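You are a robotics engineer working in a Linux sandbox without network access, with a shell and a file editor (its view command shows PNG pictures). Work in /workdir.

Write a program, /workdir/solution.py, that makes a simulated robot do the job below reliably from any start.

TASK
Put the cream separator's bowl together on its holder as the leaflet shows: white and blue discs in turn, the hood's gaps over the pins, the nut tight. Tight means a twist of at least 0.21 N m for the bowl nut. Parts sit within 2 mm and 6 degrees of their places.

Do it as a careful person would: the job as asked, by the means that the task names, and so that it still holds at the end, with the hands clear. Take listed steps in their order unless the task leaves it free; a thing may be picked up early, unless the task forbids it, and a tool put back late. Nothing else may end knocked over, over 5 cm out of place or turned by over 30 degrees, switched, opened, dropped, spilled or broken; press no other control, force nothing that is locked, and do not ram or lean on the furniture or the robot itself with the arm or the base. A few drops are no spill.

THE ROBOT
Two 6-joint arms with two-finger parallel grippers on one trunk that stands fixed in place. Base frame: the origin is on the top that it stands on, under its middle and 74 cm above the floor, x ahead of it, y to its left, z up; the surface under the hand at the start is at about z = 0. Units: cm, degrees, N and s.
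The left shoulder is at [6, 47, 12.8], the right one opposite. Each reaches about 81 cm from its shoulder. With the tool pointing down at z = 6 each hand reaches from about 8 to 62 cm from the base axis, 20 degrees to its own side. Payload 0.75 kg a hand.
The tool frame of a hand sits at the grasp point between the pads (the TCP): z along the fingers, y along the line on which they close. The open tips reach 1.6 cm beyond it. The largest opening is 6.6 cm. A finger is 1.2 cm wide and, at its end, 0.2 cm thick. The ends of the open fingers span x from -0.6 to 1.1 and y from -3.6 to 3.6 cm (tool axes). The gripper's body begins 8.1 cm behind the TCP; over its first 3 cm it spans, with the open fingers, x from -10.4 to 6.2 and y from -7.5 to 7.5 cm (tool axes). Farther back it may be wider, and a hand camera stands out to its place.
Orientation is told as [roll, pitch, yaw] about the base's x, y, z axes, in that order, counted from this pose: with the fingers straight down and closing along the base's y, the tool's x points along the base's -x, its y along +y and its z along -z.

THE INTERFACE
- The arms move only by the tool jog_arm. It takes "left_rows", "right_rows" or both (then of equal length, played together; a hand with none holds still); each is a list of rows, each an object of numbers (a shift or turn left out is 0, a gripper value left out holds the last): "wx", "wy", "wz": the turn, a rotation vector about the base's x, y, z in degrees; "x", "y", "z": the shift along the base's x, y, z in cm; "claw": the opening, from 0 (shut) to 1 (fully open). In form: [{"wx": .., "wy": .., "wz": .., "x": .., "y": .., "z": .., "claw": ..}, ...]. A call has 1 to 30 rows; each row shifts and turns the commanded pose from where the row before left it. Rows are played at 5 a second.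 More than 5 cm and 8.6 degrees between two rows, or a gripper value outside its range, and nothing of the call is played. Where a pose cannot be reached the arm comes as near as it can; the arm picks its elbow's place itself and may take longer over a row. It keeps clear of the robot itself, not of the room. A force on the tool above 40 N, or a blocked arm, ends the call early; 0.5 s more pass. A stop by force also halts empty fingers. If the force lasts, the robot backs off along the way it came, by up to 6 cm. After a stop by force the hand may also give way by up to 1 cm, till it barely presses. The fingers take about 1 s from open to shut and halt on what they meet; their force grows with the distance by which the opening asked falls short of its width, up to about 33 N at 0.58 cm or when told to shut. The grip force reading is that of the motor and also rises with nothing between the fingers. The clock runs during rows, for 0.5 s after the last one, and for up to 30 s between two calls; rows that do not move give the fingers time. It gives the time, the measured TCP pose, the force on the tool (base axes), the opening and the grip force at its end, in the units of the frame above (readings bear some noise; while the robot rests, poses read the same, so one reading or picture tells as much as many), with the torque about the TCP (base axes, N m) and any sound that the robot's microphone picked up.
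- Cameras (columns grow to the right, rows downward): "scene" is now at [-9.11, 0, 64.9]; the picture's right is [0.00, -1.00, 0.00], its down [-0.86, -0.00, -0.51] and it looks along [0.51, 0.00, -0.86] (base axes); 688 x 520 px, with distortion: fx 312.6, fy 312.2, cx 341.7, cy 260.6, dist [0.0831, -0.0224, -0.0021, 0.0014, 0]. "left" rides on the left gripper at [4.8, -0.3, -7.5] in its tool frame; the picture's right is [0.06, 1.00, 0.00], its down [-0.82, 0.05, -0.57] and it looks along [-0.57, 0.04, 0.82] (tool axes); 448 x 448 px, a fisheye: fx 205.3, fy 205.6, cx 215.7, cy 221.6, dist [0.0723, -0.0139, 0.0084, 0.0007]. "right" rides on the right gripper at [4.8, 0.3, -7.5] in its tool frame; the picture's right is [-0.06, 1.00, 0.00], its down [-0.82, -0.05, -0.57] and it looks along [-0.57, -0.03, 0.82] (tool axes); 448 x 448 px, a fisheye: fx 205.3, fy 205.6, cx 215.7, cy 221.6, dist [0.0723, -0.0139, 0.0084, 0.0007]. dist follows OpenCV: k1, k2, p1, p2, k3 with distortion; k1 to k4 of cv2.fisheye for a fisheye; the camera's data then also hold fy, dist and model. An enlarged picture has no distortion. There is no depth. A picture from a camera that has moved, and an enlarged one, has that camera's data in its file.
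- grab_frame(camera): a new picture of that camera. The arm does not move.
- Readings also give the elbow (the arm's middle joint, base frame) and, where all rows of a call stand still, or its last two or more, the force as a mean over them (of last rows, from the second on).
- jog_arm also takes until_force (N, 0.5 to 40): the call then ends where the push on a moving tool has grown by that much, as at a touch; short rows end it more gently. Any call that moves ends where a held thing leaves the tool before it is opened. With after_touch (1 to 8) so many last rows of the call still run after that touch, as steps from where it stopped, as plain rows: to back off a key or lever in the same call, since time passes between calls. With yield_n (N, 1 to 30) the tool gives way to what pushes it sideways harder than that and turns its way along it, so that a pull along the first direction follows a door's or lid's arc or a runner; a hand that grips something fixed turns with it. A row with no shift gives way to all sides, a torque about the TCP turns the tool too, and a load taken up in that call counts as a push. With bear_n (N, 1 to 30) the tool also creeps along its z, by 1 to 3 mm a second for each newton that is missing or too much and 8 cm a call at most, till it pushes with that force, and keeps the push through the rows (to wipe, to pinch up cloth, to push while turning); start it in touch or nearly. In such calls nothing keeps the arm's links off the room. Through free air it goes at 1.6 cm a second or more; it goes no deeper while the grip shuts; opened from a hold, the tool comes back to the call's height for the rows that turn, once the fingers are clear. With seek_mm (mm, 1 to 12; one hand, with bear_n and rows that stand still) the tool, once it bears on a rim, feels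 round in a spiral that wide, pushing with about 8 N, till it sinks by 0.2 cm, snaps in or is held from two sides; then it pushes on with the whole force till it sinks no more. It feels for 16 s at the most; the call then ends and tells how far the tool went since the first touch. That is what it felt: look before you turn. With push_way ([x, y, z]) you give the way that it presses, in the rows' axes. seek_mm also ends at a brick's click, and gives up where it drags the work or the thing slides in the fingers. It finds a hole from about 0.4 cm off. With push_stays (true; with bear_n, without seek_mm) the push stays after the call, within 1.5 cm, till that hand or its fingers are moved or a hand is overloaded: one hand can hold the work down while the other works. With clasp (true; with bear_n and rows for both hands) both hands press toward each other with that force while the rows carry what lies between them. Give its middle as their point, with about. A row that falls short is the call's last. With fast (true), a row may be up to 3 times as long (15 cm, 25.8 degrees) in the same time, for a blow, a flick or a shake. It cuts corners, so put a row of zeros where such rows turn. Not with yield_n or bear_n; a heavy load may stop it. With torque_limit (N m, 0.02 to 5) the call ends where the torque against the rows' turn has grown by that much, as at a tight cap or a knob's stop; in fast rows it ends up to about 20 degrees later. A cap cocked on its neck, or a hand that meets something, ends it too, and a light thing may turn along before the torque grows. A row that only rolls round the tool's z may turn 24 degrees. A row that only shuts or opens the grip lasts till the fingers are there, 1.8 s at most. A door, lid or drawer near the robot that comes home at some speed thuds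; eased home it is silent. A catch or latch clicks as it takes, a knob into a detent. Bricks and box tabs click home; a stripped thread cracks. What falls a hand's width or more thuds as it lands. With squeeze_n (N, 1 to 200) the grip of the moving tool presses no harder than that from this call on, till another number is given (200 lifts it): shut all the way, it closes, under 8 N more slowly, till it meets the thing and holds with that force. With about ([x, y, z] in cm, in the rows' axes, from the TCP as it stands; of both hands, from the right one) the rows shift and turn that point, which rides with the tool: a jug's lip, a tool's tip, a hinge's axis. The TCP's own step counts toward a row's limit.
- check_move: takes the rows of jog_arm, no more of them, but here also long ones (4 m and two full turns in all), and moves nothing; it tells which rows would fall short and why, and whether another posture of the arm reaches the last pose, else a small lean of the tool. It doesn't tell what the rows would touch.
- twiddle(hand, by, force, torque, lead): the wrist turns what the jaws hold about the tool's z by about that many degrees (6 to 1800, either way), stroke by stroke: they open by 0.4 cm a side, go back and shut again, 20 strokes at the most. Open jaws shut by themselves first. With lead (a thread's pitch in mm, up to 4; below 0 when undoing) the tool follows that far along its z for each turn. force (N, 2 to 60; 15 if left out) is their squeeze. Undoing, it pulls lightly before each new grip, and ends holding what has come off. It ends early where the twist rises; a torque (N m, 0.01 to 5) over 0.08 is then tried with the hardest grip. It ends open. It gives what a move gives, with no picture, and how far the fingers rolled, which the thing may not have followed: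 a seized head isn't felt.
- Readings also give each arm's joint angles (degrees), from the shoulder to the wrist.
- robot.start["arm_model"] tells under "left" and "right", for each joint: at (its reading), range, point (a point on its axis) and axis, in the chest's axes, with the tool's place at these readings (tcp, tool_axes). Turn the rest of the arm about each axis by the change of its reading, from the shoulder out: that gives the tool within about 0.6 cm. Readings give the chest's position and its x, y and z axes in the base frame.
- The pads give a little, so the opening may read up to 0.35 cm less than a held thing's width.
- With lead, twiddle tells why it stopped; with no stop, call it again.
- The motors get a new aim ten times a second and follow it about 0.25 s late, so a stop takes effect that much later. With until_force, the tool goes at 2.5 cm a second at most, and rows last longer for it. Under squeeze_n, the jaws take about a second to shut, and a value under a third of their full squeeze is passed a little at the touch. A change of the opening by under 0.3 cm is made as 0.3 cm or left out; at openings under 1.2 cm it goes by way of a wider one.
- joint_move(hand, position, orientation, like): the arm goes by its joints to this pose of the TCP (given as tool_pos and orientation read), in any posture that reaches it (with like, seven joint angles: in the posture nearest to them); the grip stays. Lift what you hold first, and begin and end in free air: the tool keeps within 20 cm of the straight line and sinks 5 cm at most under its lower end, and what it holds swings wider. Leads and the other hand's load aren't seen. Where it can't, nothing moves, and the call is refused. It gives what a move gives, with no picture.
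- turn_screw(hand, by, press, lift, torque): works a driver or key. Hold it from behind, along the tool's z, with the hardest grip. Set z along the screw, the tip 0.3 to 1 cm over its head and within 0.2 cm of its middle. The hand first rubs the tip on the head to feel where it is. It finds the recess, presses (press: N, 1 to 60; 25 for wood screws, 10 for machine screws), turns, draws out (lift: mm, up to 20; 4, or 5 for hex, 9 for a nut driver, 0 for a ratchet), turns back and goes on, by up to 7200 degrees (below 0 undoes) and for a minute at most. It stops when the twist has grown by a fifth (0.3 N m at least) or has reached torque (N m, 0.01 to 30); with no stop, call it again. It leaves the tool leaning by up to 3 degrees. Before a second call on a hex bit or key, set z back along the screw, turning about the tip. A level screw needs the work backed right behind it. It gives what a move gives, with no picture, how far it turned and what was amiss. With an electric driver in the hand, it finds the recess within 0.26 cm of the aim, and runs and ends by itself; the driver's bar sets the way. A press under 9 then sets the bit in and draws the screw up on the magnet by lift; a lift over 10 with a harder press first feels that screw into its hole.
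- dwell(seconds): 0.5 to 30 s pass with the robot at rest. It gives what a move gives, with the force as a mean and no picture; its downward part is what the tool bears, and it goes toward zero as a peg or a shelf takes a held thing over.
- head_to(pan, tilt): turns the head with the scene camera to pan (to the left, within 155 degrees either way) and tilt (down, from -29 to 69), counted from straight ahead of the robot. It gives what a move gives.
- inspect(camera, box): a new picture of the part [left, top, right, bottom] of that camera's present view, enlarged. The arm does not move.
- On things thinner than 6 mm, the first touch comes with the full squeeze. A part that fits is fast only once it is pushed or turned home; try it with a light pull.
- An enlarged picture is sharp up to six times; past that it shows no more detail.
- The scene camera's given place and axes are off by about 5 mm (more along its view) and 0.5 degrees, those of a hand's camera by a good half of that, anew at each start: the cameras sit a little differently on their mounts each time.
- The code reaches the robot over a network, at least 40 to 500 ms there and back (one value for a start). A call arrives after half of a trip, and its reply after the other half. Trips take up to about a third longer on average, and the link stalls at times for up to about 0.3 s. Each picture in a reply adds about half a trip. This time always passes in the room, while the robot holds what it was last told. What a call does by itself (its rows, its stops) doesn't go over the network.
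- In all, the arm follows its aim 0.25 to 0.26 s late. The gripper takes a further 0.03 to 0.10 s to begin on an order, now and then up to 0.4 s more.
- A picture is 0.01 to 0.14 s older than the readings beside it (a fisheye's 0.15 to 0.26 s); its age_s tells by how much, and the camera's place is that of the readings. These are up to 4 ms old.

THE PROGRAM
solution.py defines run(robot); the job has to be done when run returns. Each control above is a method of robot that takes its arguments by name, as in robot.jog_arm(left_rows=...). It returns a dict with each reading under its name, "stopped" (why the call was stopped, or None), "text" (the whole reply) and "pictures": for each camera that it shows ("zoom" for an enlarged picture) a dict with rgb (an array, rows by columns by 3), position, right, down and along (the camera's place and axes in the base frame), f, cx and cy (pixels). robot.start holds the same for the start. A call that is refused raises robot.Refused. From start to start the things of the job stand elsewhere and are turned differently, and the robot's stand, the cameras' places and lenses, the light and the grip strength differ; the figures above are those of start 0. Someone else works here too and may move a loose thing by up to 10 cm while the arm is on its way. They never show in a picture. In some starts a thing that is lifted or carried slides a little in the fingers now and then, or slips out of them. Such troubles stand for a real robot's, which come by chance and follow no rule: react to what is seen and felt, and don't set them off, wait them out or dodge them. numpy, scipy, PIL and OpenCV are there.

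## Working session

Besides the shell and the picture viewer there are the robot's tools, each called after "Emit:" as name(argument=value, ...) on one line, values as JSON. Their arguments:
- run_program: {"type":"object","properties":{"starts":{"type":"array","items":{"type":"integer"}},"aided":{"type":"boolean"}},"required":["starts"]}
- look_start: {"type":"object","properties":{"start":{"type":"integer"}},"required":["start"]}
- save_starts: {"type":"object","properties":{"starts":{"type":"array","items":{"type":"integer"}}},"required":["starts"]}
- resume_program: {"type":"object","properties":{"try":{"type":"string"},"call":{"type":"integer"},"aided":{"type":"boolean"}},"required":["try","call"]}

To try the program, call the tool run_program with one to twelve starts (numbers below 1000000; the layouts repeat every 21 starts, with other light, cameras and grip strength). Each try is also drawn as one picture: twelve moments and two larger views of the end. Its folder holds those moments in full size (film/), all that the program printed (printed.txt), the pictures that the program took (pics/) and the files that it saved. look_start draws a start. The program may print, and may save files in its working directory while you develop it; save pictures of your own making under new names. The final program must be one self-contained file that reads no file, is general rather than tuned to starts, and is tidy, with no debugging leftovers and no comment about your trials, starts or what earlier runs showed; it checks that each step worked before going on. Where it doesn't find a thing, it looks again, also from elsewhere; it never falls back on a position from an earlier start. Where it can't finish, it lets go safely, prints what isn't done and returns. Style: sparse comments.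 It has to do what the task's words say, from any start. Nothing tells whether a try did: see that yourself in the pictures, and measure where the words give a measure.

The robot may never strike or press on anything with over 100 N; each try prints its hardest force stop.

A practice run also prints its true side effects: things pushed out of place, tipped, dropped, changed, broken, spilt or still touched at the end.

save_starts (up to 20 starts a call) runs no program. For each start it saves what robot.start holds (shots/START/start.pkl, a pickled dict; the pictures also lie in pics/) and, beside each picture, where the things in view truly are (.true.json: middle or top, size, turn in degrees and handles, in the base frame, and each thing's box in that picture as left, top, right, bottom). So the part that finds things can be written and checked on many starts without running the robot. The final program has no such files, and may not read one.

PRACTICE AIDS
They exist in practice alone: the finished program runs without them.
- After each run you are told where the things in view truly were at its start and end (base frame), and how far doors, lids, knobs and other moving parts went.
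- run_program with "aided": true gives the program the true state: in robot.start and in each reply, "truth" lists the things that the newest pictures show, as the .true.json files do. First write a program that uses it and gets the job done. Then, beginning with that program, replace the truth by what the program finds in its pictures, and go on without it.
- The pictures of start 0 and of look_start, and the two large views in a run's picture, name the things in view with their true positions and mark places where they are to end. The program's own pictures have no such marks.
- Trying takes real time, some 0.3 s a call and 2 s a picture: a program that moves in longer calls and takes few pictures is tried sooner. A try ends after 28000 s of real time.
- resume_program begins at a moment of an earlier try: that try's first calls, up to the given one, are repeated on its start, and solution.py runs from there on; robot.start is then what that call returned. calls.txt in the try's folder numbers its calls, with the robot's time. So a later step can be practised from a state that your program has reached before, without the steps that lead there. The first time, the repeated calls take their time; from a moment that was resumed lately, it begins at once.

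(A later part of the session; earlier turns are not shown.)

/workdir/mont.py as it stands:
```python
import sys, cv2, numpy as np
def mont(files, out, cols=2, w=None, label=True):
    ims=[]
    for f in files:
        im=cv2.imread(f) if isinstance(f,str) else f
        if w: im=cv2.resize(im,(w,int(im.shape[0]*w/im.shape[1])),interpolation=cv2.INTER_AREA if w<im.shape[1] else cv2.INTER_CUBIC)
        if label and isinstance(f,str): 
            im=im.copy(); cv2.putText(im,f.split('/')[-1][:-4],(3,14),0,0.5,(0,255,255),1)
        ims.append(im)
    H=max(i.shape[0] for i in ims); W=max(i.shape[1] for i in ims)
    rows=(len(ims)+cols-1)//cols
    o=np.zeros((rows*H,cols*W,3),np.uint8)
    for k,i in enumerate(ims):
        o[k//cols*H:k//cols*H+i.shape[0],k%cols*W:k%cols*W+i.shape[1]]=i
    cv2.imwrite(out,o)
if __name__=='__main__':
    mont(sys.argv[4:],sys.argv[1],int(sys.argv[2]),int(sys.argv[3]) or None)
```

```bash
cd /workdir; cat src/c_view.py src/d_arm.py
```

```text
# ------------------------------------------------------------------ seeing

class View:
    """A picture with its lens and its camera's pose."""

    def __init__(self, picture):
        self.rgb, self.model, self.dist = picture["rgb"], picture.get("model"), picture.get("dist")
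        self.f = np.array([picture["f"], picture.get("fy", picture["f"])])
        self.c = np.array([picture["cx"], picture["cy"]])
        u, _, v = np.linalg.svd(np.array([picture[k] for k in ("right", "down", "along")]).T)
        self.T = frame(u @ v, picture["position"])
        self.hand = np.eye(4)
        self.soft = cv2.GaussianBlur(self.rgb.astype(np.float32), (0, 0), 0.6)
        self.tone = np.sqrt(self.soft + 8)
        self.slopes = {}

    def project(self, X):
        P = (X - self.T[:3, 3]) @ self.T[:3, :3]
        if self.model == "fisheye":
            r = np.maximum(np.hypot(P[..., 0], P[..., 1]), 1e-9)
            t, k = np.arctan2(r, P[..., 2]), self.dist
            q = np.minimum(t * t, 3)
            t = t * (1 + q * (k[0] + q * (k[1] + q * (k[2] + q * k[3]))))
            return P[..., :2] * (t / r)[..., None] * self.f + self.c
        x, y = (P[..., k] / np.maximum(P[..., 2], 1e-3) for k in (0, 1))
        if self.model == "radial":
            k1, k2, p1, p2, k3 = self.dist
            q = np.minimum(x * x + y * y, 2.5)
            g = 1 + q * (k1 + q * (k2 + q * k3))
            x, y = (x * g + 2 * p1 * x * y + p2 * (q + 2 * x * x),
                    y * g + 2 * p2 * x * y + p1 * (q + 2 * y * y))
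        return np.stack([x, y], -1) * self.f + self.c

    def ground(self, uv, z):
        """Where the ray through a pixel meets the level z."""
        d = (np.asarray(uv, float) - self.c) / self.f
        for _ in range(12):
            t = norm(d) + 1e-9
            way = self.T[:3, :3] @ (np.r_[d * np.sin(t) / t, np.cos(t)] if self.model == "fisheye" else np.r_[d, 1])
            d = d + 0.7 * (uv - self.project(self.T[:3, 3] + way)) / self.f
        return self.T[:3, 3] + way * (z - self.T[2, 3]) / way[2]

    def shows(self, uv, margin=4):
        h, w = self.rgb.shape[:2]
        ok = (uv > margin).all(-1) & (uv[..., 0] < w - margin) & (uv[..., 1] < h - margin)
        if self.model == "fisheye":
            ok &= norm((uv - self.c) / self.f, axis=-1) < 1.17
        return ok

    @staticmethod
    def sample(image, uv):
        flat = np.clip(uv, -9, 9999).reshape(-1, 2).astype(np.float32)
        grid = np.resize(flat, (len(flat) // 512 + 1, 512, 2))
        out = cv2.remap(image, grid, None, cv2.INTER_LINEAR, borderMode=cv2.BORDER_REPLICATE)
        return out.reshape(-1, *image.shape[2:])[:len(flat)].reshape(*uv.shape[:-1], *image.shape[2:])

    def agreement(self, uv, n, blur):
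        """How far the picture has an edge across n at each of these pixels, from -1 to 1."""
        if blur not in self.slopes:
            gx, gy = (cv2.Sobel(self.tone, cv2.CV_32F, a, 1 - a) / 8 for a in (1, 0))
            field = np.dstack([(gx * gx - gy * gy).sum(2), 2 * (gx * gy).sum(2), (gx * gx + gy * gy).sum(2)])
            field = cv2.GaussianBlur(field, (0, 0), 0.7)
            field = field[..., :2] / (field[..., 2:] + 0.08)
            self.slopes[blur] = cv2.GaussianBlur(field, (0, 0), blur) if blur else field
        g = self.sample(self.slopes[blur], uv)
        return g[..., 0] * (n[..., 0] ** 2 - n[..., 1] ** 2) + g[..., 1] * 2 * n[..., 0] * n[..., 1]

    def crossings(self, uv, n, reach):
        """Offsets and strengths of the edges met along the normals."""
        s = np.arange(-reach - 1, reach + 1.01, 0.5)
        line = uv[:, None] + n[:, None] * s[:, None]
        side = np.c_[-n[:, 1], n[:, 0]][:, None]
        left, mid, right = (self.sample(self.tone, line + k * side) for k in (-1.2, 0, 1.2))
        tone = (left + mid + right) / 3
        g = norm(tone[:, 2:] - tone[:, :-2], axis=2)
        along = norm(left - right, axis=2)[:, 2:-2] / 2.4
        a, b, c = g[:, :-2], g[:, 1:-1], g[:, 2:]
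        strength = np.where((b >= a) & (b > c) & (b > 1.5 * along), b, 0)
        return s[2:-2] + np.clip(0.25 * (a - c) / np.minimum(a - 2 * b + c, -1e-6), -0.3, 0.3), strength

    def place(self, body):
        return self.T @ self.hand @ body.T if body.held else body.T

    def outline(self, body, others=(), pitch=3.0):
        """The body's edge points that show: in its own frame, their directions and edge numbers."""
        T, eye = self.place(body), self.T[:3, 3]
        X, D, E = body.shape.edges(apply(inv(T), eye), self.f[0], pitch)
        W = apply(T, X)
        ok = self.shows(self.project(W))
        for other in others:
            if other is not body and ok.any():
                back = inv(self.place(other))
                ok[ok] = ~blocked(other.shape.solids, apply(back, W[ok]), apply(back, eye), 0.08)
        return X[ok], D[ok], E[ok]

    def normals(self, T, X, D):
        uv = self.project(apply(T, X))
        t = unit(self.project(apply(T, X + 0.01 * D)) - uv)
        return uv, np.stack([t[..., 1], -t[..., 0]], -1)


def fit(view, bodies, camera=None, cover=(), reaches=(5, 4, 3, 2, 2, 1.5)):
    """Moves the bodies, and the camera if its sigma is given, till their edges meet the picture's."""
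    everything = [*bodies, *cover]
    start = [b.T.copy() for b in bodies] + [view.T.copy()]
    sigma = np.concatenate([b.sigma for b in bodies] + [np.zeros(6) if camera is None else camera])
    prior = 1 / np.maximum(sigma, 1e-6) ** 2
    normal = np.diag(prior)
    for turn, reach in enumerate(reaches):
        if turn % 2 == 0:
            marks = [view.outline(b, everything) for b in bodies]
            owner = np.concatenate([np.full(len(m[0]), k) for k, m in enumerate(marks)])
            if not len(owner):
                break
        uv, n = map(np.vstack, zip(*(view.normals(view.place(b), *m[:2]) for b, m in zip(bodies, marks))))
        offsets, strength = view.crossings(uv, n, reach)
        merit = np.minimum(strength, 1.5) ** 0.7 * (strength > 0.12)
        for scale in (0.6 * reach, 0.4 * reach, 0.3 * reach):
            W = np.vstack([apply(view.place(b), m[0]) for b, m in zip(bodies, marks)])
            now = view.project(W)
            miss = offsets - ((now - uv) * n).sum(1)[:, None]
            weight = merit / (1 + (miss / scale) ** 2) ** 2
            pick = np.arange(len(W)), weight.argmax(1)
            miss, weight = miss[pick], weight[pick] * 2
            g = np.stack([((view.project(W + e) - now) * n).sum(1) for e in np.eye(3) * 1e-3], 1) * 1e3
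            J = np.zeros((len(W), len(prior)))
            for k, b in enumerate(bodies):
                i = owner == k
                axes = (view.T @ view.hand)[:3, :3] if b.held else np.eye(3)
                J[i, 6 * k:6 * k + 6] = np.c_[np.cross(W[i] - view.place(b)[:3, 3], g[i]) @ axes, g[i] @ axes]
                if not b.held:
                    J[i, -6:] = -np.c_[np.cross(W[i] - view.T[:3, 3], g[i]), g[i]]
            drift = np.concatenate([gap(T, T0) for T, T0 in zip([b.T for b in bodies] + [view.T], start)])
            normal = J.T @ (J * weight[:, None]) + np.diag(prior)
            step = np.linalg.solve(normal, J.T @ (weight * miss) - prior * drift).reshape(-1, 6)
            for b, s in zip([*bodies, view], step):
                b.T = nudged(b.T, s)
    doubt = np.sqrt(np.diag(inv(normal))).reshape(-1, 6)
    for k, b in enumerate(bodies):
        mine = owner == k
        b.seen, b.doubt = mine.sum(), doubt[k]
        b.support = np.mean((abs(miss[mine]) < 0.8) & (weight[mine] > 0.05)) if b.seen else 0.0
    return doubt[-1]


def grid(*axes):
    return np.stack(np.meshgrid(*axes, indexing="ij"), -1).reshape(-1, len(axes))


def span(half, step):
    return np.arange(-round(half / step), round(half / step) + 1) * step


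def scan(view, W, D, pivot, steps, blur):
    """The agreement of edge points with the picture after each of these steps about the pivot."""
    n = view.normals(np.eye(4), W, D)[1]
    scores = []
    for part in np.array_split(steps, len(steps) * len(W) // 200000 + 1):
        R = Rotation.from_rotvec(part[:, :3]).as_matrix().transpose(0, 2, 1)
        P = (W - pivot) @ R + pivot + part[:, None, 3:]
        uv = view.project(P)
        if abs(steps[:, :3]).max() > 0.2:
            t = unit(view.project(P + 0.01 * D @ R) - uv)
            n = np.stack([t[..., 1], -t[..., 0]], -1)
        scores.append(view.agreement(uv, n, blur).mean(1))
    return np.concatenate(scores)


def edge_points(view, bodies, others, most=250):
    marks = [(view.place(b), *view.outline(b, others)[:2]) for b in bodies]
    W, D = np.vstack([apply(T, X) for T, X, _ in marks]), np.vstack([D @ T[:3, :3].T for T, _, D in marks])
    keep = np.linspace(0, len(W) - 1, min(most, len(W))).astype(int)
    return W[keep], D[keep]


def shift_camera(view, bodies, others, steps, blur=1.0):
    W, D = edge_points(view, bodies, others)
    if len(W) > 10:
        step = steps[scan(view, W, D, view.T[:3, 3], steps, blur).argmax()]
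        R = rot(-step[:3])
        view.T = frame(R @ view.T[:3, :3], view.T[:3, 3] - R @ step[3:])


def shift_body(view, body, others, steps, blur=1.0):
    W, D = edge_points(view, [body], others, 150)
    if len(W) > 10:
        T = view.place(body)
        T = nudged(T, steps[scan(view, W, D, T[:3, 3], steps, blur).argmax()])
        body.T = inv(view.T @ view.hand) @ T if body.held else T


def shifts(level, step, height=0.0, rise=0.4):
    return grid([0], [0], [0], span(level, step), span(level, step), span(height, rise))


# -------------------------------------------------------------------- arms

JOINTS = [0, 1, 3, 4, 5, 6]
ROW_KEYS = ("wx", "wy", "wz", "x", "y", "z")
DOWN = np.diag([-1.0, 1.0, -1.0])
FULL_OPENING = 6.6
TIP = 1.6
# How far each joint trails its command, in degrees: always, and per cm of the hand's lever.
FRICTION = np.array([0.22, 0.1, 0.42, 0.09, 0.08, 0.2])
LOAD_FRICTION = np.array([0, 0.013, 0, 0, 0, 0])
LOAD_SAG = np.array([0, 0.025, 0.023, 0, 0, 0])


class Trouble(Exception):
    """A step did not work."""


def heading(yaw, lean=0.0):
    """The tool pointing down and leaning toward yaw by so many degrees, its camera behind."""
    return rot(UP * yaw) @ rot([0, -rad(lean), 0]) @ DOWN


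def raised(T, height):
    return frame(T[:3, :3], T[:3, 3] + UP * height)


def eased(length, step):
    """Shares of a way, row by row, that start and end gently."""
    t = np.linspace(0, 1, int(np.ceil(1.5 * length / step + 1.5)) + 1)[1:]
    return t * t * (3 - 2 * t)


class Arm:
    """An arm that is moved by true poses; it learns its friction and its readings' error."""

    def __init__(self, robot, side):
        self.robot, self.side = robot, side
        start, model = robot.start, robot.start["arm_model"][side]
        chest = frame(np.array(start["chest axes"]).T, start["chest position"])
        self.axes = unit(np.array(model["axis"])[JOINTS] @ chest[:3, :3].T)
        self.points = apply(chest, np.array(model["point"])[JOINTS])
        self.shoulder = self.points[1]
        self.zero, self.range = np.array(model["at"])[JOINTS], np.array(model["range"])[JOINTS]
        self.first = self.pose_in(start)
        self.read(start)
        self.sag, self.friction = np.zeros(6), FRICTION.copy()
        self.command = self.forward(self.q + 0.7 * self.band(self.q)[0])[0]
        self.offset = self.usual_offset = np.zeros(6)
        self.held = None
        self.mount = self.find_mount(View(start["pictures"][side]))

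    def pose_in(self, reply):
        turn = Rotation.from_euler("xyz", reply[self.side + "_orientation"], degrees=True)
        return frame(turn.as_matrix() @ DOWN, reply[self.side + "_tool_pos"])

    def read(self, reply):
        angles = np.array(reply[self.side + "_joint angles"])[JOINTS]
        self.q = self.inverse(self.pose_in(reply), angles)
        self.opening = reply[self.side + "_opening"]
        self.reply = reply

    def find_mount(self, view):
        """The camera's pose in the tool's frame, from the fingertips' edges."""
        view.T = inv(self.first) @ view.T
        tips = Body(fingers(self.opening)[1], np.eye(4), np.zeros(6))
        shift_camera(view, [tips], [], shifts(0.6, 0.06, 0.6, 0.15), 0.7)
        fit(view, [tips], spread(0.2, 0.2, 0.25, 0.25), reaches=(3, 2, 2, 1.5))
        return view.T

    def forward(self, q):
        T, axes, points = np.eye(4), [], []
        for axis, point, angle in zip(self.axes, self.points, rad(q - self.zero)):
            axes.append(T[:3, :3] @ axis)
            points.append(apply(T, point))
            R = rot(axis * angle)
            T = T @ frame(R, point - R @ point)
        T = T @ self.first
        return T, rad(np.c_[axes, np.cross(axes, T[:3, 3] - np.array(points))].T)

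    def inverse(self, T, q):
        for _ in range(25):
            F, J = self.forward(q)
            step = np.linalg.solve(J.T @ J + 1e-9 * np.eye(6), J.T @ gap(T, F))
            q = q + step / max(1, abs(step).max() / 25)
            if abs(step).max() < 0.01:
                break
        return q

    @property
    def T(self):
        return self.forward(self.q + self.offset)[0]

    def seen_at(self, T):
        self.offset = self.inverse(T, self.q) - self.q

    def bearing(self, p):
        return np.arctan2(p[1] - self.shoulder[1], p[0] - self.shoulder[0])

    def stretch(self, T):
        """The distance from shoulder to wrist at this pose of the tool."""
        return norm(apply(T @ inv(self.first), self.points[4]) - self.shoulder)

    # Ways are lists of true poses, one for each row.

    def line(self, A, B, step=2.0):
        d = gap(B, A)
        return [nudged(A, d * s) for s in eased(max(norm(d[3:]), deg(norm(d[:3])) * step / 6), step)]

    def arc(self, A, B, step=3.5):
        """The way round the shoulder."""
        ends = []
        for T in (A, B):
            bearing, level = self.bearing(T[:3, 3]), T[:3, :3] @ DOWN
            twist = wrap(yaw_of(level) - bearing)
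            lean = rotvec(rot(-UP * (bearing + twist)) @ level)
            ends.append(np.r_[bearing, twist, lean, norm((T[:3, 3] - self.shoulder)[:2]), T[2, 3]])
        a, d = ends[0], ends[1] - ends[0]
        length = norm([d[0] * max(ends[0][5], ends[1][5]), d[5], d[6]])
        turn = deg(max(norm([d[0] + d[1], *d[2:5]]), abs(d[1])))
        way = []
        for s in eased(max(length, turn * step / 7.5), step):
            bearing, twist, *lean, radius, z = a + d * s
            p = self.shoulder[:2] + radius * np.array([np.cos(bearing), np.sin(bearing)])
            way.append(frame(rot(UP * (bearing + twist)) @ rot(lean) @ DOWN, (*p, z)))
        return way

    def band(self, q):
        """The middle and half the width of the band of commands that leave the joints at q."""
        T, J = self.forward(q)
        lever = deg(J[5] - 12 * np.cross(J[:3].T, T[:3, 2])[:, 2])
        return self.sag + LOAD_SAG * lever, self.friction + LOAD_FRICTION * abs(lever)

    def rows_for(self, way):
        """Rows that lead the joints by their friction, the joints' last aim and their last directions."""
        q, command, rows = self.q, self.command, []
        middle, half = self.band(q)
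        lead = np.clip((self.inverse(command, q) - q - middle) / half, -1, 1)
        for T in way:
            aim = self.inverse(T, q + self.offset) - self.offset
            middle, half = self.band(aim)
            lead = np.clip(lead + 15 * (aim - q) / half, -1, 1)
            q = aim
            step = gap(self.forward(q + middle + lead * half)[0], command)
            command = nudged(command, step)
            parts = int(max(norm(step[3:]) / 4.9, deg(norm(step[:3])) / 8.5)) + 1
            rows += [dict(zip(ROW_KEYS, map(float, np.r_[deg(step[:3]), step[3:]] / parts)))] * parts
        return rows, q, lead

    def jog(self, rows, **options):
        for k in range(0, len(rows), 30):
            part = rows[k:k + 30]
            self.read(self.robot.jog_arm(**{self.side + "_rows": part}, **options))
            for row in part:
                step = np.array([row.get(key, 0.0) for key in ROW_KEYS])
                self.command = nudged(self.command, np.r_[rad(step[:3]), step[3:]])
            if self.reply["stopped"]:
                self.command = self.pose_in(self.reply)
                return False
        return True

    def follow(self, way, free=True, opening=None):
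        rows, aim, lead = self.rows_for(way)
        if opening is not None:
            rows[0] = dict(rows[0], claw=opening / FULL_OPENING)
        if not self.jog(rows + [{"z": 0.0}]):
            raise Trouble(f"the {self.side} arm was stopped: {self.reply['stopped']}")
        if free:
            miss = np.clip(aim - self.q, -2, 2) * abs(lead)
            self.sag += np.where(abs(miss) > 0.5, 0.7, 0.45) * miss
            self.friction = np.clip(self.friction + 0.12 * np.clip(miss, -0.3, 0.3) * lead, 0.03, 1)

    def move(self, T, step=2.0, free=True):
        self.follow(self.line(self.T, T, step), free)

    def settle(self, T, within=0.06, tries=4):
        for _ in range(tries):
            if self.distance(T) < within:
                break
            self.move(T)

    def distance(self, T):
        d = gap(T, self.T)
        return norm(np.r_[d[:3] * 6, d[3:]])

    def claw(self, opening, force=None):
        options = {"squeeze_n": force} if force else {}
        self.jog([{"claw": opening / FULL_OPENING}, {"z": 0.0}], **options)

    # The hand's camera.

    def view(self, picture):
        view = View(picture)
        view.T, view.hand = self.T @ self.mount, inv(self.mount)
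        return view

    def picture(self):
        return self.view(self.robot.grab_frame(camera=self.side)["pictures"][self.side])

    def enlarged(self, view, points, margin=12):
        uv = view.project(points)
        middle, half = (uv.min(0) + uv.max(0)) / 2, max(np.ptp(uv, axis=0).max() / 2 + margin, 38)
        size = view.rgb.shape[0]
        half = min(half, size / 2)
        corner = np.clip(middle - half, 0, size - 2 * half)
        box = [int(v) for v in (*corner, *(corner + 2 * half))]
        return self.view(self.robot.inspect(camera=self.side, box=box)["pictures"]["zoom"])

    def cover(self):
        return Body(fingers(self.opening)[0], np.eye(4), np.zeros(6), held=True)
```

```bash
cd /workdir; cat x4.py devlog.py lv.py dev.py
```

```text
def tru(robot,name,near=None):
    c=[t for t in robot.truth if t['name']==name]
    if near is not None: c.sort(key=lambda t:norm(np.array(t['centre'])-near))
    return c[0] if c else None
def brief(t): return t and (t['centre'],t['yaw'],t['tilt'])
def landmarks(tr,holder):
    M=[Body(HOLDER,upright([*holder,0],rad(-90)),spread(0,0,0,0),'holder')]
    ds=[t for t in tr if 'disc' in t['name']]
    for sg in (1,-1):
        d=np.array([t['centre'][:2] for t in ds if (t['centre'][1]-holder[1])*sg>0]); yaw=rad([t['yaw'] for t in ds if (t['centre'][1]-holder[1])*sg>0][0])
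        c=d.mean(0)-(rot(UP*yaw)@pegs(sg).mean(0))[:2]
        M.append(Body(board(sg),upright([*c,0],yaw),spread(0,1,.3,0),'board%d'%sg))
    return M,[Body(TOP_DISC if 'red' in t['name'] else DISC,upright([*t['centre'][:2],2]),spread(1,0,.3,.2),t['name']) for t in ds]
def turn_body(view,body,others,angles,blur=0):
    W,D=edge_points(view,[body],others,900); T=view.place(body)
    body.T=body.T@upright([0,0,0],angles[scan(view,W,D,T[:3,3],np.c_[angles[:,None]*T[:3,2],np.zeros((len(angles),3))],blur).argmax()])
def copy(b): return Body(b.shape,b.T.copy(),b.sigma,b.name,b.held)
class Job:
    def __init__(s,robot):
        s.robot=robot; s.arms={k:Arm(robot,k) for k in ('left','right')}
        s.marks,s.disks=landmarks(robot.truth,(26.5,-5)); s.holder=s.marks[0]; s.stack=[]; s.parts={}
        for name,shape,h,dy in (('bowl base',BASE,5.3,0),('sealing ring',RING,.2,0),('distributor cone',CONE,2.85,0),('bowl hood',HOOD,3.6,90),('bowl nut',NUT,.65,0)):
            t=tru(robot,name); s.parts[name]=Body(shape,upright(np.array(t['centre'])-[0,0,h],rad(t['yaw']+dy)),spread(2,3,.6,.5),name)
    def look(s,arm,part=None,wide=False,tag='',zoom=False,at=False):
        arm.offset=arm.usual_offset
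        v=arm.picture(); pic=s.robot.pic; cov=[arm.cover()]; free=[b for b in (part,arm.held) if b]
        M=[copy(b) for b in (s.marks if wide else s.marks[:1]+s.stack if at else []) if b is not part]; every=M+cov+free; T0=v.T.copy(); seen=sup=0
        if wide:
            shift_camera(v,M,every,grid(*[span(rad(6),rad(.6))]*2,span(rad(4),rad(2)),[0],[0],[0]),1.5); fit(v,M,spread(3,3,2,2),cov+free,(8,6,5,4))
            shift_camera(v,M,every,shifts(1.0,.1,.4)); d=fit(v,M,spread(1.5,1.5,1,1),cov+free); print('doubt',deg(d[:3]),d[3:])
        elif at:
            shift_camera(v,M,every,shifts(.4,.05,.15,.15),.7); fit(v,M,spread(.2,.2,.12,.08),cov+free,(3,2,2,1.5))
        if M:
            seen=sum(b.seen for b in M); sup=sum(b.seen*b.support for b in M)/max(seen,1); arm.seen_at(v.T@v.hand)
        if wide: arm.usual_offset=arm.offset
        for b in free:
            shift_body(v,b,every,shifts(*((.4,.05) if b.held else (1.2,.08)),.4,.2)); fit(v,[b],None,every)
        log('look',pic=pic,side=arm.side,cam=v.T.copy(),T0=T0,hand=v.hand,what=tag,opening=arm.opening,bodies=[(b.name,b.T.copy(),b.held,b.support,b.seen) for b in M+free],offset=arm.offset.copy(),q=arm.q.copy())
        g=gap(v.T,T0)
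        txt=f'{s.robot.n} {s.robot.t:.0f}s {tag}: seen {seen} sup {sup:.2f} jump {deg(norm(g[:3])):.1f}d {norm(g[3:]):.2f}'
        if zoom:
            for b in free:
                z=arm.enlarged(v,apply(v.place(b),v.outline(b)[0])); turn_body(z,b,every,span(rad(10),rad(.4))); fit(z,[b],None,every,(6,4,3,3,2,2))
                log('look',pic=s.robot.pic,side=arm.side,cam=z.T.copy(),T0=T0,hand=z.hand,what=tag+' zoom',opening=arm.opening,bodies=[(b.name,b.T.copy(),b.held,b.support,b.seen)],offset=arm.offset.copy(),q=arm.q.copy())
        for b in free:
            T=v.place(b); h={'bowl base':5.3,'sealing ring':.2,'distributor cone':2.85,'bowl hood':3.6,'bowl nut':.65,'red top disc':1.7}.get(b.name,1.); c=apply(T,UP*h); t=tru(s.robot,b.name,c)
            txt+=f' | {b.name} s{b.support:.2f} {c} y{deg(yaw_of(T)):.0f} t{tilt_of(T):.1f}'+(f" err {c-t['centre']} y{t['yaw']} t{t['tilt']}" if t else '')
        print(txt)
        return v
    def travel(s,arm,T,height=None,opening=None):
        arm.offset=arm.usual_offset
        A=arm.T; h=height or max(A[2,3],T[2,3]); way=[]
        A1=raised(A,max(0,h-A[2,3])); B1=raised(T,max(0,h-T[2,3]))
        if h>A[2,3]+.3: way+=arm.line(A,A1,2.5)
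        else: A1=A
        way+=arm.arc(A1,B1)
        if h>T[2,3]+.01: way+=arm.line(B1,T,2.5)
        arm.follow(way,opening=opening)
    def park(s,arm):
        sg=1 if arm.side=='left' else -1; b=rad(20*sg); p=arm.shoulder[:2]+24*np.array([np.cos(b),np.sin(b)])
        s.travel(arm,frame(heading(b),(*p,24)))
    def grip(s,part,yaw,lean,height,depth):
        R=swing(UP,part.T[:3,2])@heading(yaw,lean)
        return frame(R,apply(part.T,UP*height)-R@[.24,0,TIP-depth])
    def pick(s,arm,part,yaw,lean,height,depth,above,before,after,force,zoom=False):
        G=lambda: s.grip(part,yaw,lean,height,depth)
        s.travel(arm,raised(G(),above),max(15,G()[2,3]+above),opening=before); s.look(arm,part,tag='above',zoom=zoom)
        arm.settle(raised(G(),above-.5),.12)
        arm.move(G()); s.look(arm,part,tag='at'); arm.settle(G(),.1)
        arm.claw(after,force); print('grip',arm.opening,arm.reply[arm.side+'_finger_force'],arm.reply['stopped'])
        arm.held=Body(part.shape,inv(arm.T)@part.T,np.r_[rad([3,5,3]),.25,.2,.25],part.name,True)
        if part in s.disks: s.disks.remove(part)
        arm.move(raised(arm.T,4)); s.look(arm,tag='lifted',zoom=zoom); print('grip',arm.opening,arm.reply[arm.side+'_finger_force'],arm.held.p)
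    def goal(s,arm,p,yaw=None,part_yaw=None):
        H=arm.T@arm.held.T; R=swing(H[:3,2],UP)@H[:3,:3]; T=frame(R,p)
        if part_yaw is not None: turn=wrap(part_yaw-yaw_of(T),np.pi)
        else: turn=0
        if yaw is not None:
            now=yaw_of(frame((T@inv(arm.held.T))[:3,:3]@DOWN))+turn
            turn+=wrap(yaw-now) if part_yaw is None else np.pi*np.round(wrap(yaw-now)/np.pi)
        return frame(rot(UP*turn)@R,p)@inv(arm.held.T)
    def align(s,arm,z,part_yaw=None,zoom=False,within=.07):
        p=np.r_[s.holder.p[:2],z]
        for k in range(4):
            s.look(arm,tag='align',at=True,zoom=zoom and k==0); T=s.goal(arm,p,None,part_yaw)
            d=arm.distance(T); print('   off',gap(T,arm.T)[3:],deg(gap(T,arm.T)[:3]))
            if d<within*1.5: break
            arm.settle(T,within)
    def bring(s,arm,z,part_yaw=None,clear=13.5,zoom=False):
        T=s.goal(arm,np.r_[s.holder.p[:2],z],arm.bearing(s.holder.p),part_yaw)
        s.travel(arm,T,T[2,3]+max(0,clear-z)); s.align(arm,z,part_yaw,zoom)
    def lower(s,arm,z,part_yaw=None,free=True,step=1.2):
        T=s.goal(arm,np.r_[s.holder.p[:2],z],None,part_yaw); arm.move(T,step,free); print('   lower',z,'miss',gap(T,arm.T)[3:],arm.reply[arm.side+'_wrist_force'])
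    def release(s,arm,opening,z):
        b=arm.held; arm.claw(opening); arm.held=None
        b=Body(b.shape,upright(np.r_[s.holder.p[:2],z],yaw_of(arm.T@b.T)),spread(2,3,.15,.3),b.name)
        A=arm.T; arm.move(raised(A,max(3,14.5-A[2,3])),2); T=b.T.copy(); s.look(arm,b,tag='placed',at=True); b.T=upright(T[:3,3],yaw_of(b.T)); b.sigma=spread(.2,.5,.03,.02); s.stack.append(b)
        print('TRUE',brief(tru(s.robot,b.name,b.p+UP)))
        return b
    def base(s):
        L,R=s.arms['left'],s.arms['right']; b=s.parts['bowl base']; hy=yaw_of(s.holder.T)
        yaw=L.bearing(b.p)+wrap(L.bearing(s.holder.p)-hy+yaw_of(b.T)-L.bearing(b.p),np.pi)
        s.pick(L,b,yaw,15,5,.1,7,3.5,0,25,True)
        s.bring(L,3.2,hy,8,True); s.marks[0].sigma=spread(0,0,0,0)
        s.lower(L,1.0,hy,False,.5); s.look(L,tag='in',at=True)
        b=s.release(L,3.5,1.4); s.floor=1.4; s.holder.sigma=spread(0,1,.1,.03); s.park(L)
    def ring(s):
        R=s.arms['right']; b=s.parts['sealing ring']; yaw=R.bearing(b.p); yaw+=wrap(yaw_of(b.T)+np.pi/2-yaw,np.pi)
        s.pick(R,b,yaw,0,.2,.25,3,4.4,6.0,8)
        s.bring(R,13); s.lower(R,s.floor+3.6); s.align(R,s.floor+3.2); s.lower(R,s.floor+2.15,free=False,step=.5); s.look(R,tag='down',at=True)
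        s.release(R,4.4,s.floor+1.8); s.park(R)
    def cone(s):
        L=s.arms['left']; b=s.parts['distributor cone']
        s.pick(L,b,L.bearing(b.p),20,3.6,.1,3.5,4.5,0,15)
        s.bring(L,12.4); s.lower(L,8,free=False); s.look(L,tag='mid',at=True); s.lower(L,s.floor+2.15,free=False); s.look(L,tag='down',at=True)
        s.release(L,4.5,s.floor+2.1)
    def discs(s):
        last=s.arms['left']; z=s.floor+2.2
        for k,name in enumerate(['white disc','blue disc']*4+['white disc','red top disc']):
            c=[b for b in s.disks if b.name==name]; side=lambda b:'left' if b.p[1]>s.holder.p[1] else 'right'
            b=min(c,key=lambda b:(side(b)!=last.side,norm(b.p-s.holder.p))); A=s.arms[side(b)]
            if A is not last: s.park(last)
            last=A; pass
            if 'red' in name: s.pick(A,b,A.bearing(b.p),20,2.5,.1,3.5,5,0,15)
            else: s.pick(A,b,A.bearing(b.p),20,.12,.5,3.8,6.6,0,12)
            s.bring(A,12.4); s.lower(A,z+.6,free=False,step=1.5)
            if k<2: s.look(A,tag='down',at=True)
            z=s.release(A,5 if 'red' in name else 6.6,z).p[2]+.333
        if last.side=='left': s.park(last)
    def hood(s):
        R=s.arms['right']; b=s.parts['bowl hood']; hy=yaw_of(s.holder.T)
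        yaw=R.bearing(b.p)+wrap(R.bearing(s.holder.p)-hy+yaw_of(b.T)-R.bearing(b.p),np.pi); print('hood twist',deg(yaw-R.bearing(b.p)))
        s.pick(R,b,yaw,20,6.15,.1,3,5.5,0,25,True)
        s.bring(R,12.4,hy,zoom=True); s.lower(R,s.floor+4.2,hy,False); s.look(R,tag='mid',at=True,zoom=True); s.lower(R,s.floor+1.7,hy,False,.6); s.look(R,tag='down',at=True,zoom=True)
        s.top=s.release(R,5.5,s.floor+2).p[2]+7.2
    def nut(s):
        R=s.arms['right']; b=s.parts['bowl nut']; yaw=R.bearing(b.p); yaw+=wrap(yaw_of(b.T)+np.pi/2-yaw,np.pi/3)
        s.pick(R,b,yaw,0,.45,.1,3,5,0,20,True)
        s.bring(R,s.floor+11,zoom=True); s.lower(R,s.floor+9.7,free=False,step=.4); s.look(R,tag='on',at=True,zoom=True)
        for k in range(4):
            r=s.robot.twiddle(hand='right',by=720,force=15,torque=.3,lead=2); R.read(r); print(r['text'][-420:] if k==0 else '',r['stopped'],r['right_tool_pos'],[l for l in r['text'].split('\n') if ':' not in l[:22]])
            s.robot.grab_frame(camera='right'); print(brief(tru(s.robot,'bowl nut')))
            if r['stopped']: break
        R.command=R.pose_in(r); R.held=None; R.claw(5); R.move(raised(R.T,5)); s.look(R,tag='end',at=True); s.park(R)
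def run(robot):
    robot=Spy(robot)
    try:
        s=Job(robot); L,R=s.arms['left'],s.arms['right']
        s.park(R)
        for A in (L,R):
            s.travel(A,frame(heading(A.bearing(s.holder.p),20),s.holder.p+UP*14),20); s.look(A,wide=True,tag='first'); print(A.offset); s.park(A)
        for step in (s.base,s.ring,s.cone,s.discs,s.hood,s.nut): print('==',step.__name__,robot.n); step()
    finally: dump()


# ---- development only
import pickle,time
LOG=[]
np.set_printoptions(precision=2,suppress=True,linewidth=170)
def log(tag,**k): LOG.append(dict(tag=tag,**k))
def dump(): pickle.dump(LOG,open('log.pkl','wb'))
class Spy:
    def __init__(s,robot): s.robot=robot; s.start=robot.start; s.Refused=robot.Refused; s.truth=robot.start.get('truth'); s.n=0; s.t=0; log('start',r=robot.start)
    def __getattr__(s,name):
        f=getattr(s.robot,name)
        def g(**k):
            r=f(**k); s.n+=1; s.t=r.get('t',s.t)
            if r.get('pictures'): s.truth=r.get('truth'); s.pic=len(LOG)
            log('call',name=name,k=k,r=r,n=s.n); return r
        return g
_follow=Arm.follow
def follow(s,way,free=True,**k):
    rows,aim,lead=s.rows_for(way); q0=s.q.copy(); sag=s.sag.copy(); fr=s.friction.copy(); c0=s.inverse(s.command,s.q)
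    try: _follow(s,way,free,**k)
    finally: log('move',side=s.side,q0=q0,c0=c0,aim=aim,lead=lead,q=s.q.copy(),c=s.inverse(s.command,s.q),sag=sag,fr=fr,free=free,n=len(rows),miss=gap(way[-1],s.T),held=s.held and s.held.name,T=s.T)
Arm.follow=follow
from dev import *
SH={'holder':HOLDER,'board':board(1),'board1':board(1),'board-1':board(-1),'white disc':DISC,'blue disc':DISC,'red top disc':TOP_DISC,'bowl base':BASE,'sealing ring':RING,'distributor cone':CONE,'bowl hood':HOOD,'bowl nut':NUT}
def load(run):
    L=pickle.load(open(f'runs/{run}/log.pkl','rb')); return L,{L[l['pic']]['n']:l for l in L if l['tag']=='look'}
def getview(L,l):
    v=View(list(L[l['pic']]['r']['pictures'].values())[0]); v.T=l['cam'].copy(); v.hand=l['hand']
    B=[Body(SH[n],T.copy(),np.zeros(6),n,h) for n,T,h,*_ in l['bodies']]
    return v,B,Body(fingers(l['opening'])[0],np.eye(4),np.zeros(6),held=True)
def show(run,ns,cols=3,z=1.2,plain=False):
    import os
    if os.path.exists('pics/a.png'): os.remove('pics/a.png')
    L,K=load(run); ims=[]
    for n in ns:
        if n in K:
            v,B,c=getview(L,K[n]); im=draw(v,[] if plain else B,[c],z=z); t=K[n]['what']
        else:
            r=[l for l in L if l['tag']=='call' and l['n']>=n and l['r'].get('pictures')][0]; n=r['n']; im=cv2.resize(list(r['r']['pictures'].values())[0]['rgb'][...,::-1],(int(448*z),)*2); t=''
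        cv2.putText(im,f'{n} {t}',(3,14),0,.5,(0,255,255)); ims.append(im)
    mont(ims,'pics/a.png',cols)
if __name__=='__main__':
    show(sys.argv[1],[int(a) for a in sys.argv[4:]],int(sys.argv[2]),abs(float(sys.argv[3])),float(sys.argv[3])<0)
import glob,pickle,json,sys
for _f in sorted(glob.glob('/workdir/src/[a-e]_*.py')): exec(compile(open(_f).read(),_f,'exec'))
from mont import mont
np.set_printoptions(precision=2,suppress=True,linewidth=170)
def draw(v,bodies,cover=(),z=2,gamma=.8,crop=None):
    im=cv2.resize((255*(v.rgb[...,::-1]/255.)**gamma).astype(np.uint8),None,fx=z,fy=z,interpolation=cv2.INTER_CUBIC)
    al=[]
    for b in bodies:
        X,D,E=v.outline(b,[*bodies,*cover])
        if not len(X): continue
        uv=v.project(apply(v.place(b),X)); al.append(uv)
        for u in uv: cv2.circle(im,tuple(np.round(((u+.5)*z-.5)*8).astype(int)),6,(255,0,255) if b.held else (0,255,0),-1,cv2.LINE_AA,3)
    if crop is not None:
        c=(v.project(np.array(crop[0],float))*z).astype(int); h=crop[1]
        im=cv2.getRectSubPix(im,(2*h,2*h),(float(c[0]),float(c[1])))
    return im
def ori(o): return Rotation.from_euler('xyz',o,degrees=True).as_matrix()@np.diag([-1.,1,-1])
def shapefit(make,p0,obs,sig,reaches=(5,4,3,3,2,2,2),free=None):
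    """obs: list of (view, fn(shape)->(bodies, index of body, camera sigma, cover))"""
    p=np.array(p0,float)
    for reach in reaches:
        A=np.diag(1/np.array(sig)**2); B=-A@(p-p0)
        for v,bodies,idx,cam,cover in obs:
            for i in idx: bodies[i].shape=make(p)
            fit(v,bodies,cam,cover,(reach,reach))
            for i in idx:
                b=bodies[i]; T=v.place(b); eye=apply(inv(T),v.T[:3,3])
                X,D,E=v.outline(b,[*bodies,*cover])
                if len(X)<5: continue
                uv,n=v.normals(T,X,D); off,st=v.crossings(uv,n,reach)
                w=np.minimum(st,1.5)**.7*(st>.12)/(1+(off/(.4*reach))**2)**2; k=np.arange(len(X)),w.argmax(1); off,w=off[k],w[k]
                J=[]
                for j in range(len(p)):
                    s=make(p+1e-3*np.eye(len(p))[j]); s.solids=[]
                    X1,_,E1=s.edges(eye,v.f[0]); d=norm(X[:,None]-X1[None],axis=2)+9*(E[:,None]!=E1[None]); X1=X1[d.argmin(1)]
                    J.append(np.where(d.min(1)<.01,((v.project(apply(T,X1))-uv)*n).sum(1)*1e3,0))
                J=np.array(J).T
                if free is not None:
                    W=apply(T,X); g=np.stack([((v.project(W+e)-uv)*n).sum(1) for e in np.eye(3)*1e-3],1)*1e3
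                    K=np.c_[np.cross(W-T[:3,3],g),g][:,free]; J=J-K@np.linalg.lstsq(K*np.sqrt(w)[:,None],J*np.sqrt(w)[:,None],rcond=1e-6)[0]
                A+=J.T@(J*w[:,None]); B+=J.T@(w*off)
        p=p+np.linalg.solve(A,B)
    return p,np.sqrt(np.diag(inv(A)))
```

View /workdir/start0/pics/000_scene.png

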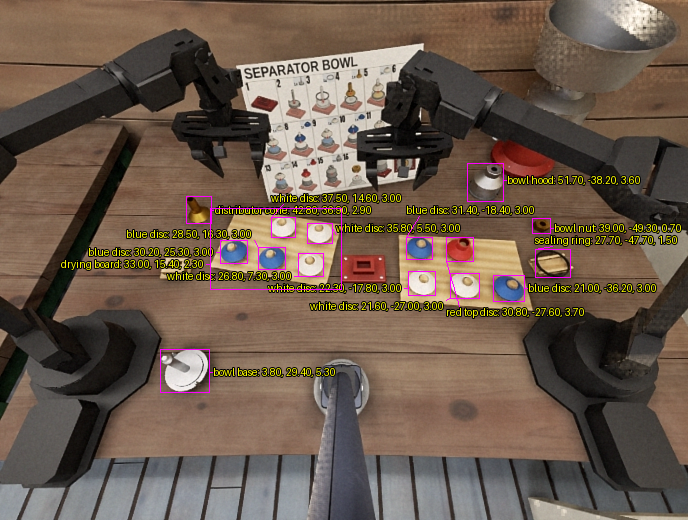

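```bash
cd /workdir; ls runs/009_start0; cat runs/009_start0/printed.txt | tail -50; cat shots/0/pics/000_scene.true.json | head -c 3000; grep -n "" runs/009_start0/calls.txt | tail -50 | cut -c1-150
```

```text
calls.txt
film
film.png
log.pkl
pics
printed.txt
solution.py
389 690s above: seen 0 sup 0.00 jump 0.0d 0.00 | bowl hood s0.76 [ 52.16 -38.01   3.84] y145 t0.7 err [0.46 0.19 0.24] y53.0 t0
395 697s at: seen 0 sup 0.00 jump 0.0d 0.00 | bowl hood s0.85 [ 52.11 -37.96   3.79] y145 t0.7 err [0.41 0.24 0.19] y53.0 t0
grip 3.64 22.6 None
400 705s lifted: seen 0 sup 0.00 jump 0.0d 0.00 | bowl hood s0.79 [ 52.07 -38.     7.68] y147 t0.6 err [0.37 0.2  0.18] y52.0 t0
grip 3.64 22.5 [ 2.36 -0.01  7.34]
404 715s align: seen 164 sup 0.88 jump 0.1d 0.33 | bowl hood s0.79 [26.47 -4.28 15.98] y-95 t5.6 err [-0.13  0.12  0.28] y173.0 t6
   off [ 0.22 -0.36  0.06] [-5.14  2.18  4.96]
410 722s align: seen 135 sup 0.91 jump 0.1d 0.38 | bowl hood s0.89 [26.52 -4.94 15.91] y-88 t0.2 err [-0.08  0.06  0.11] y178.0 t1
   off [-0.04 -0.07  0.09] [ 0.16 -0.16 -1.87]
412 724s align: seen 128 sup 0.87 jump 0.1d 0.39 | bowl hood s0.89 [26.49 -4.98 16.02] y-90 t0.2 err [-0.11  0.02  0.12] y177.0 t1
   off [-0.01 -0.01 -0.02] [-0.05 -0.23 -0.47]
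   lower 5.6 miss [ 0.13  0.15 -0.01] [1.1, 0.8, 0.9]
414 728s mid: seen 68 sup 0.76 jump 0.0d 0.28 | bowl hood s0.76 [26.51 -5.28  9.29] y-89 t0.5 err [0.01 0.02 0.19] y176.0 t1
   lower 3.0999999999999996 miss [-0.09 -0.07 -1.27] [1.3, -0.8, 13.0]
417 732s down: seen 122 sup 0.72 jump 0.1d 0.32 | bowl hood s0.78 [26.51 -4.99  8.03] y-90 t1.2 err [0.01 0.01 0.03] y174.0 t1
421 737s placed: seen 95 sup 0.71 jump 0.0d 0.24 | bowl hood s0.90 [26.43 -5.09  8.15] y-91 t0.4 err [-0.07 -0.09  0.15] y174.0 t0
TRUE ([26.5, -5.0, 8.0], 174.0, 0)
== nut 421
424 746s above: seen 0 sup 0.00 jump 0.0d 0.00 | bowl nut s1.00 [ 39.47 -49.23   0.75] y87 t0.8 err [0.47 0.07 0.05] y87.0 t0
429 752s at: seen 0 sup 0.00 jump 0.0d 0.00 | bowl nut s0.99 [ 39.49 -49.16   0.67] y87 t1.1 err [ 0.49  0.14 -0.03] y87.0 t0
grip 2.96 18.6 None
434 759s lifted: seen 0 sup 0.00 jump 0.0d 0.00 | bowl nut s0.98 [ 39.51 -49.33   4.72] y87 t1.0 err [0.51 0.07 0.02] y87.0 t0
grip 2.96 18.4 [0.22 0.02 1.86]
438 770s align: seen 249 sup 0.64 jump 0.1d 0.31 | bowl nut s0.98 [26.68 -4.44 12.79] y154 t0.1 err [-0.02  0.06  0.09] y154.0 t1
   off [-0.18 -0.56  0.26] [ 0.1  -0.07 -0.  ]
444 776s align: seen 245 sup 0.60 jump 0.2d 0.28 | bowl nut s0.95 [26.32 -5.03 13.03] y154 t1.0 err [-0.08  0.07  0.13] y154.0 t0
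   off [0.18 0.01 0.03] [ 1.04  0.08 -0.  ]
449 782s align: seen 245 sup 0.59 jump 0.2d 0.26 | bowl nut s0.91 [26.47 -5.14 12.81] y153 t0.0 err [-0.13  0.06  0.11] y154.0 t1
   off [0.03 0.15 0.24] [-0.02  0.   -0.  ]
453 787s align: seen 243 sup 0.55 jump 0.2d 0.24 | bowl nut s0.93 [26.53 -5.01 13.15] y153 t0.5 err [-0.07 -0.01  0.15] y154.0 t1
   off [-0.02  0.01 -0.1 ] [0.31 0.34 0.  ]
   lower 11.1 miss [ 0.12 -0.09 -0.75] [2.3, 3.1, 12.4]
457 793s on: seen 248 sup 0.64 jump 0.2d 0.30 | bowl nut s0.96 [26.43 -4.86 12.48] y154 t0.5 err [-0.07  0.04  0.18] y154.0 t0
 -114.6]
right_wrist_force: [0.2, 1.2, 0.6]
right_mean force: [0.37, 0.85, 0.55]
right_wrist_torque: [0.03, -0.12, 0.07]
right_opening: 6.54
right_finger_force: 0.0
right_joint angles: [61.4, 22.1, 0.0, 76.4, 6.1, 82.3, 175.1]
right_elbow: [14.0, -32.29, 38.4]
chest position: [0.02, 0.0, 12.79]
chest axes: [[1.0, 0.0, 0.0], [0.0, 1.0, 0.0], [0.0, 0.0, 1.0]]
head pan, tilt: [0.0, 59.6]
fingers rolled: 153.0
strokes: 5 None [26.29, -5.43, 14.1] []
([26.5, -4.9, 12.3], 4.0, 0)
 the arm has no room for the strokes [26.46, -5.67, 14.17] []
([26.5, -4.9, 12.3], 3.0, 0)
465 889s end: seen 329 sup 0.53 jump 0.3d 0.27
{"time_s": 0.0, "things": [{"name": "bowl base", "centre": [3.8, 29.4, 5.3], "size": [8.2, 7.6, 10.6], "yaw": 47.0, "tilt": 0, "foot_top_z": [0.0, 10.6], "box": [160, 349, 209, 392]}, {"name": "sealing ring", "centre": [27.7, -47.7, 1.5], "size": [7.1, 7.1, 0.4], "yaw": -79.0, "tilt": 0, "foot_top_z": [1.3, 1.7], "box": [535, 249, 570, 277]}, {"name": "distributor cone", "centre": [42.8, 36.9, 2.9], "size": [5.5, 5.5, 5.7], "yaw": -19.0, "tilt": 0, "foot_top_z": [0.0, 5.7], "box": [186, 196, 211, 223]}, {"name": "white disc", "centre": [26.8, 7.3, 3.0], "size": [6.0, 6.0, 2.0], "yaw": -101.0, "tilt": 0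, "foot_top_z": [2.0, 4.0], "box": [298, 253, 323, 276]}, {"name": "blue disc", "centre": [21.0, -36.2, 3.0], "size": [6.0, 6.0, 2.0], "yaw": -94.0, "tilt": 0, "foot_top_z": [2.0, 4.0], "box": [493, 275, 524, 301]}, {"name": "white disc", "centre": [35.8, 5.5, 3.0], "size": [6.0, 6.0, 2.0], "yaw": -101.0, "tilt": 0, "foot_top_z": [2.0, 4.0], "box": [307, 223, 332, 243]}, {"name": "blue disc", "centre": [28.5, 16.3, 3.0], "size": [6.0, 6.0, 2.0], "yaw": -101.0, "tilt": 0, "foot_top_z": [2.0, 4.0], "box": [258, 247, 285, 269]}, {"name": "white disc", "centre": [21.6, -27.0, 3.0], "size": [6.0, 6.0, 2.0], "yaw": -94.0, "tilt": 0, "foot_top_z": [2.0, 4.0], "box": [450, 273, 479, 298]}, {"name": "blue disc", "centre": [31.4, -18.4, 3.0], "size": [6.0, 6.0, 2.0], "yaw": -94.0, "tilt": 0, "foot_top_z": [2.0, 4.0], "box": [406, 237, 432, 259]}, {"name": "white disc", "centre": [22.3, -17.8, 3.0], "size": [6.0, 6.0, 2.0], "yaw": -94.0, "tilt": 0, "foot_top_z": [2.0, 4.0], "box": [408, 271, 435, 295]}, {"name": "blue disc", "centre": [30.2, 25.3, 3.0], "size": [6.0, 6.0, 2.0], "yaw": -101.0, "tilt": 0, "foot_top_z": [2.0, 4.0], "box": [220, 240, 247, 263]}, {"name": "white disc", "centre": [37.5, 14.6, 3.0], "size": [6.0, 6.0, 2.0], "yaw": -101.0, "tilt": 0, "foot_top_z": [2.0, 4.0], "box": [271, 217, 295, 237]}, {"name": "red top disc", "centre": [30.8, -27.6, 3.7], "size": [6.0, 6.0, 3.4], "yaw": -94.0, "tilt": 0, "foot_top_z": [2.0, 5.4], "box": [446, 237, 473, 261]}, {"name": "bowl hood", "centre": [51.7, -38.2, 3.6], "size": [8.0, 7.9, 7.2], "yaw": 53.0, "tilt": 0, "foot_top_z": [0.0, 7.2], "box": [467, 163, 503, 201]}, {"name": "bowl nut", "centre": [39.0, -49.3, 0.7], "size": [3.0, 3.5, 1.3], "yaw": 87.0, "tilt": 0, "foot_top_z": [0.0, 1.3], "box": [532, 218, 550, 233]}, {"name":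 "drying board", "centre": [33.0, 15.4, 2.3], "size": [27.6, 18.0, 4.5], "yaw": -101.0, "tilt": 0, "foot_top_z": [0.0, 4.5], "box": [210, 208, 341, 289]}]}418:418 733.0 s inspect
419:419 734.6 s jog_arm
420:420 736.6 s jog_arm
421:421 736.9 s grab_frame
422:422 744.1 s jog_arm
423:423 745.9 s jog_arm
424:424 746.2 s grab_frame
425:425 746.7 s inspect
426:426 748.5 s jog_arm
427:427 750.0 s jog_arm
428:428 751.8 s jog_arm
429:429 752.1 s grab_frame
430:430 753.7 s jog_arm
431:431 755.1 s jog_arm
432:432 757.1 s jog_arm
433:433 759.1 s jog_arm
434:434 759.4 s grab_frame
435:435 759.9 s inspect
436:436 766.9 s jog_arm
437:437 769.5 s jog_arm
438:438 769.8 s grab_frame
439:439 770.4 s inspect
440:440 772.0 s jog_arm
441:441 773.4 s jog_arm
442:442 774.8 s jog_arm
443:443 776.2 s jog_arm
444:444 776.5 s grab_frame
445:445 778.2 s jog_arm
446:446 779.6 s jog_arm
447:447 781.0 s jog_arm
448:448 782.4 s jog_arm
449:449 782.7 s grab_frame
450:450 784.5 s jog_arm
451:451 785.9 s jog_arm
452:452 787.3 s jog_arm
453:453 787.6 s grab_frame
454:454 789.3 s jog_arm
455:455 790.7 s jog_arm
456:456 793.1 s jog_arm
457:457 793.4 s grab_frame
458:458 794.0 s inspect
459:459 859.5 s twiddle
460:460 859.8 s grab_frame
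461:461 886.6 s twiddle
462:462 886.9 s grab_frame
463:463 888.4 s jog_arm
464:464 889.4 s jog_arm
465:465 889.7 s grab_frame
466:466 896.9 s jog_arm
467:467 901.1 s jog_arm
```

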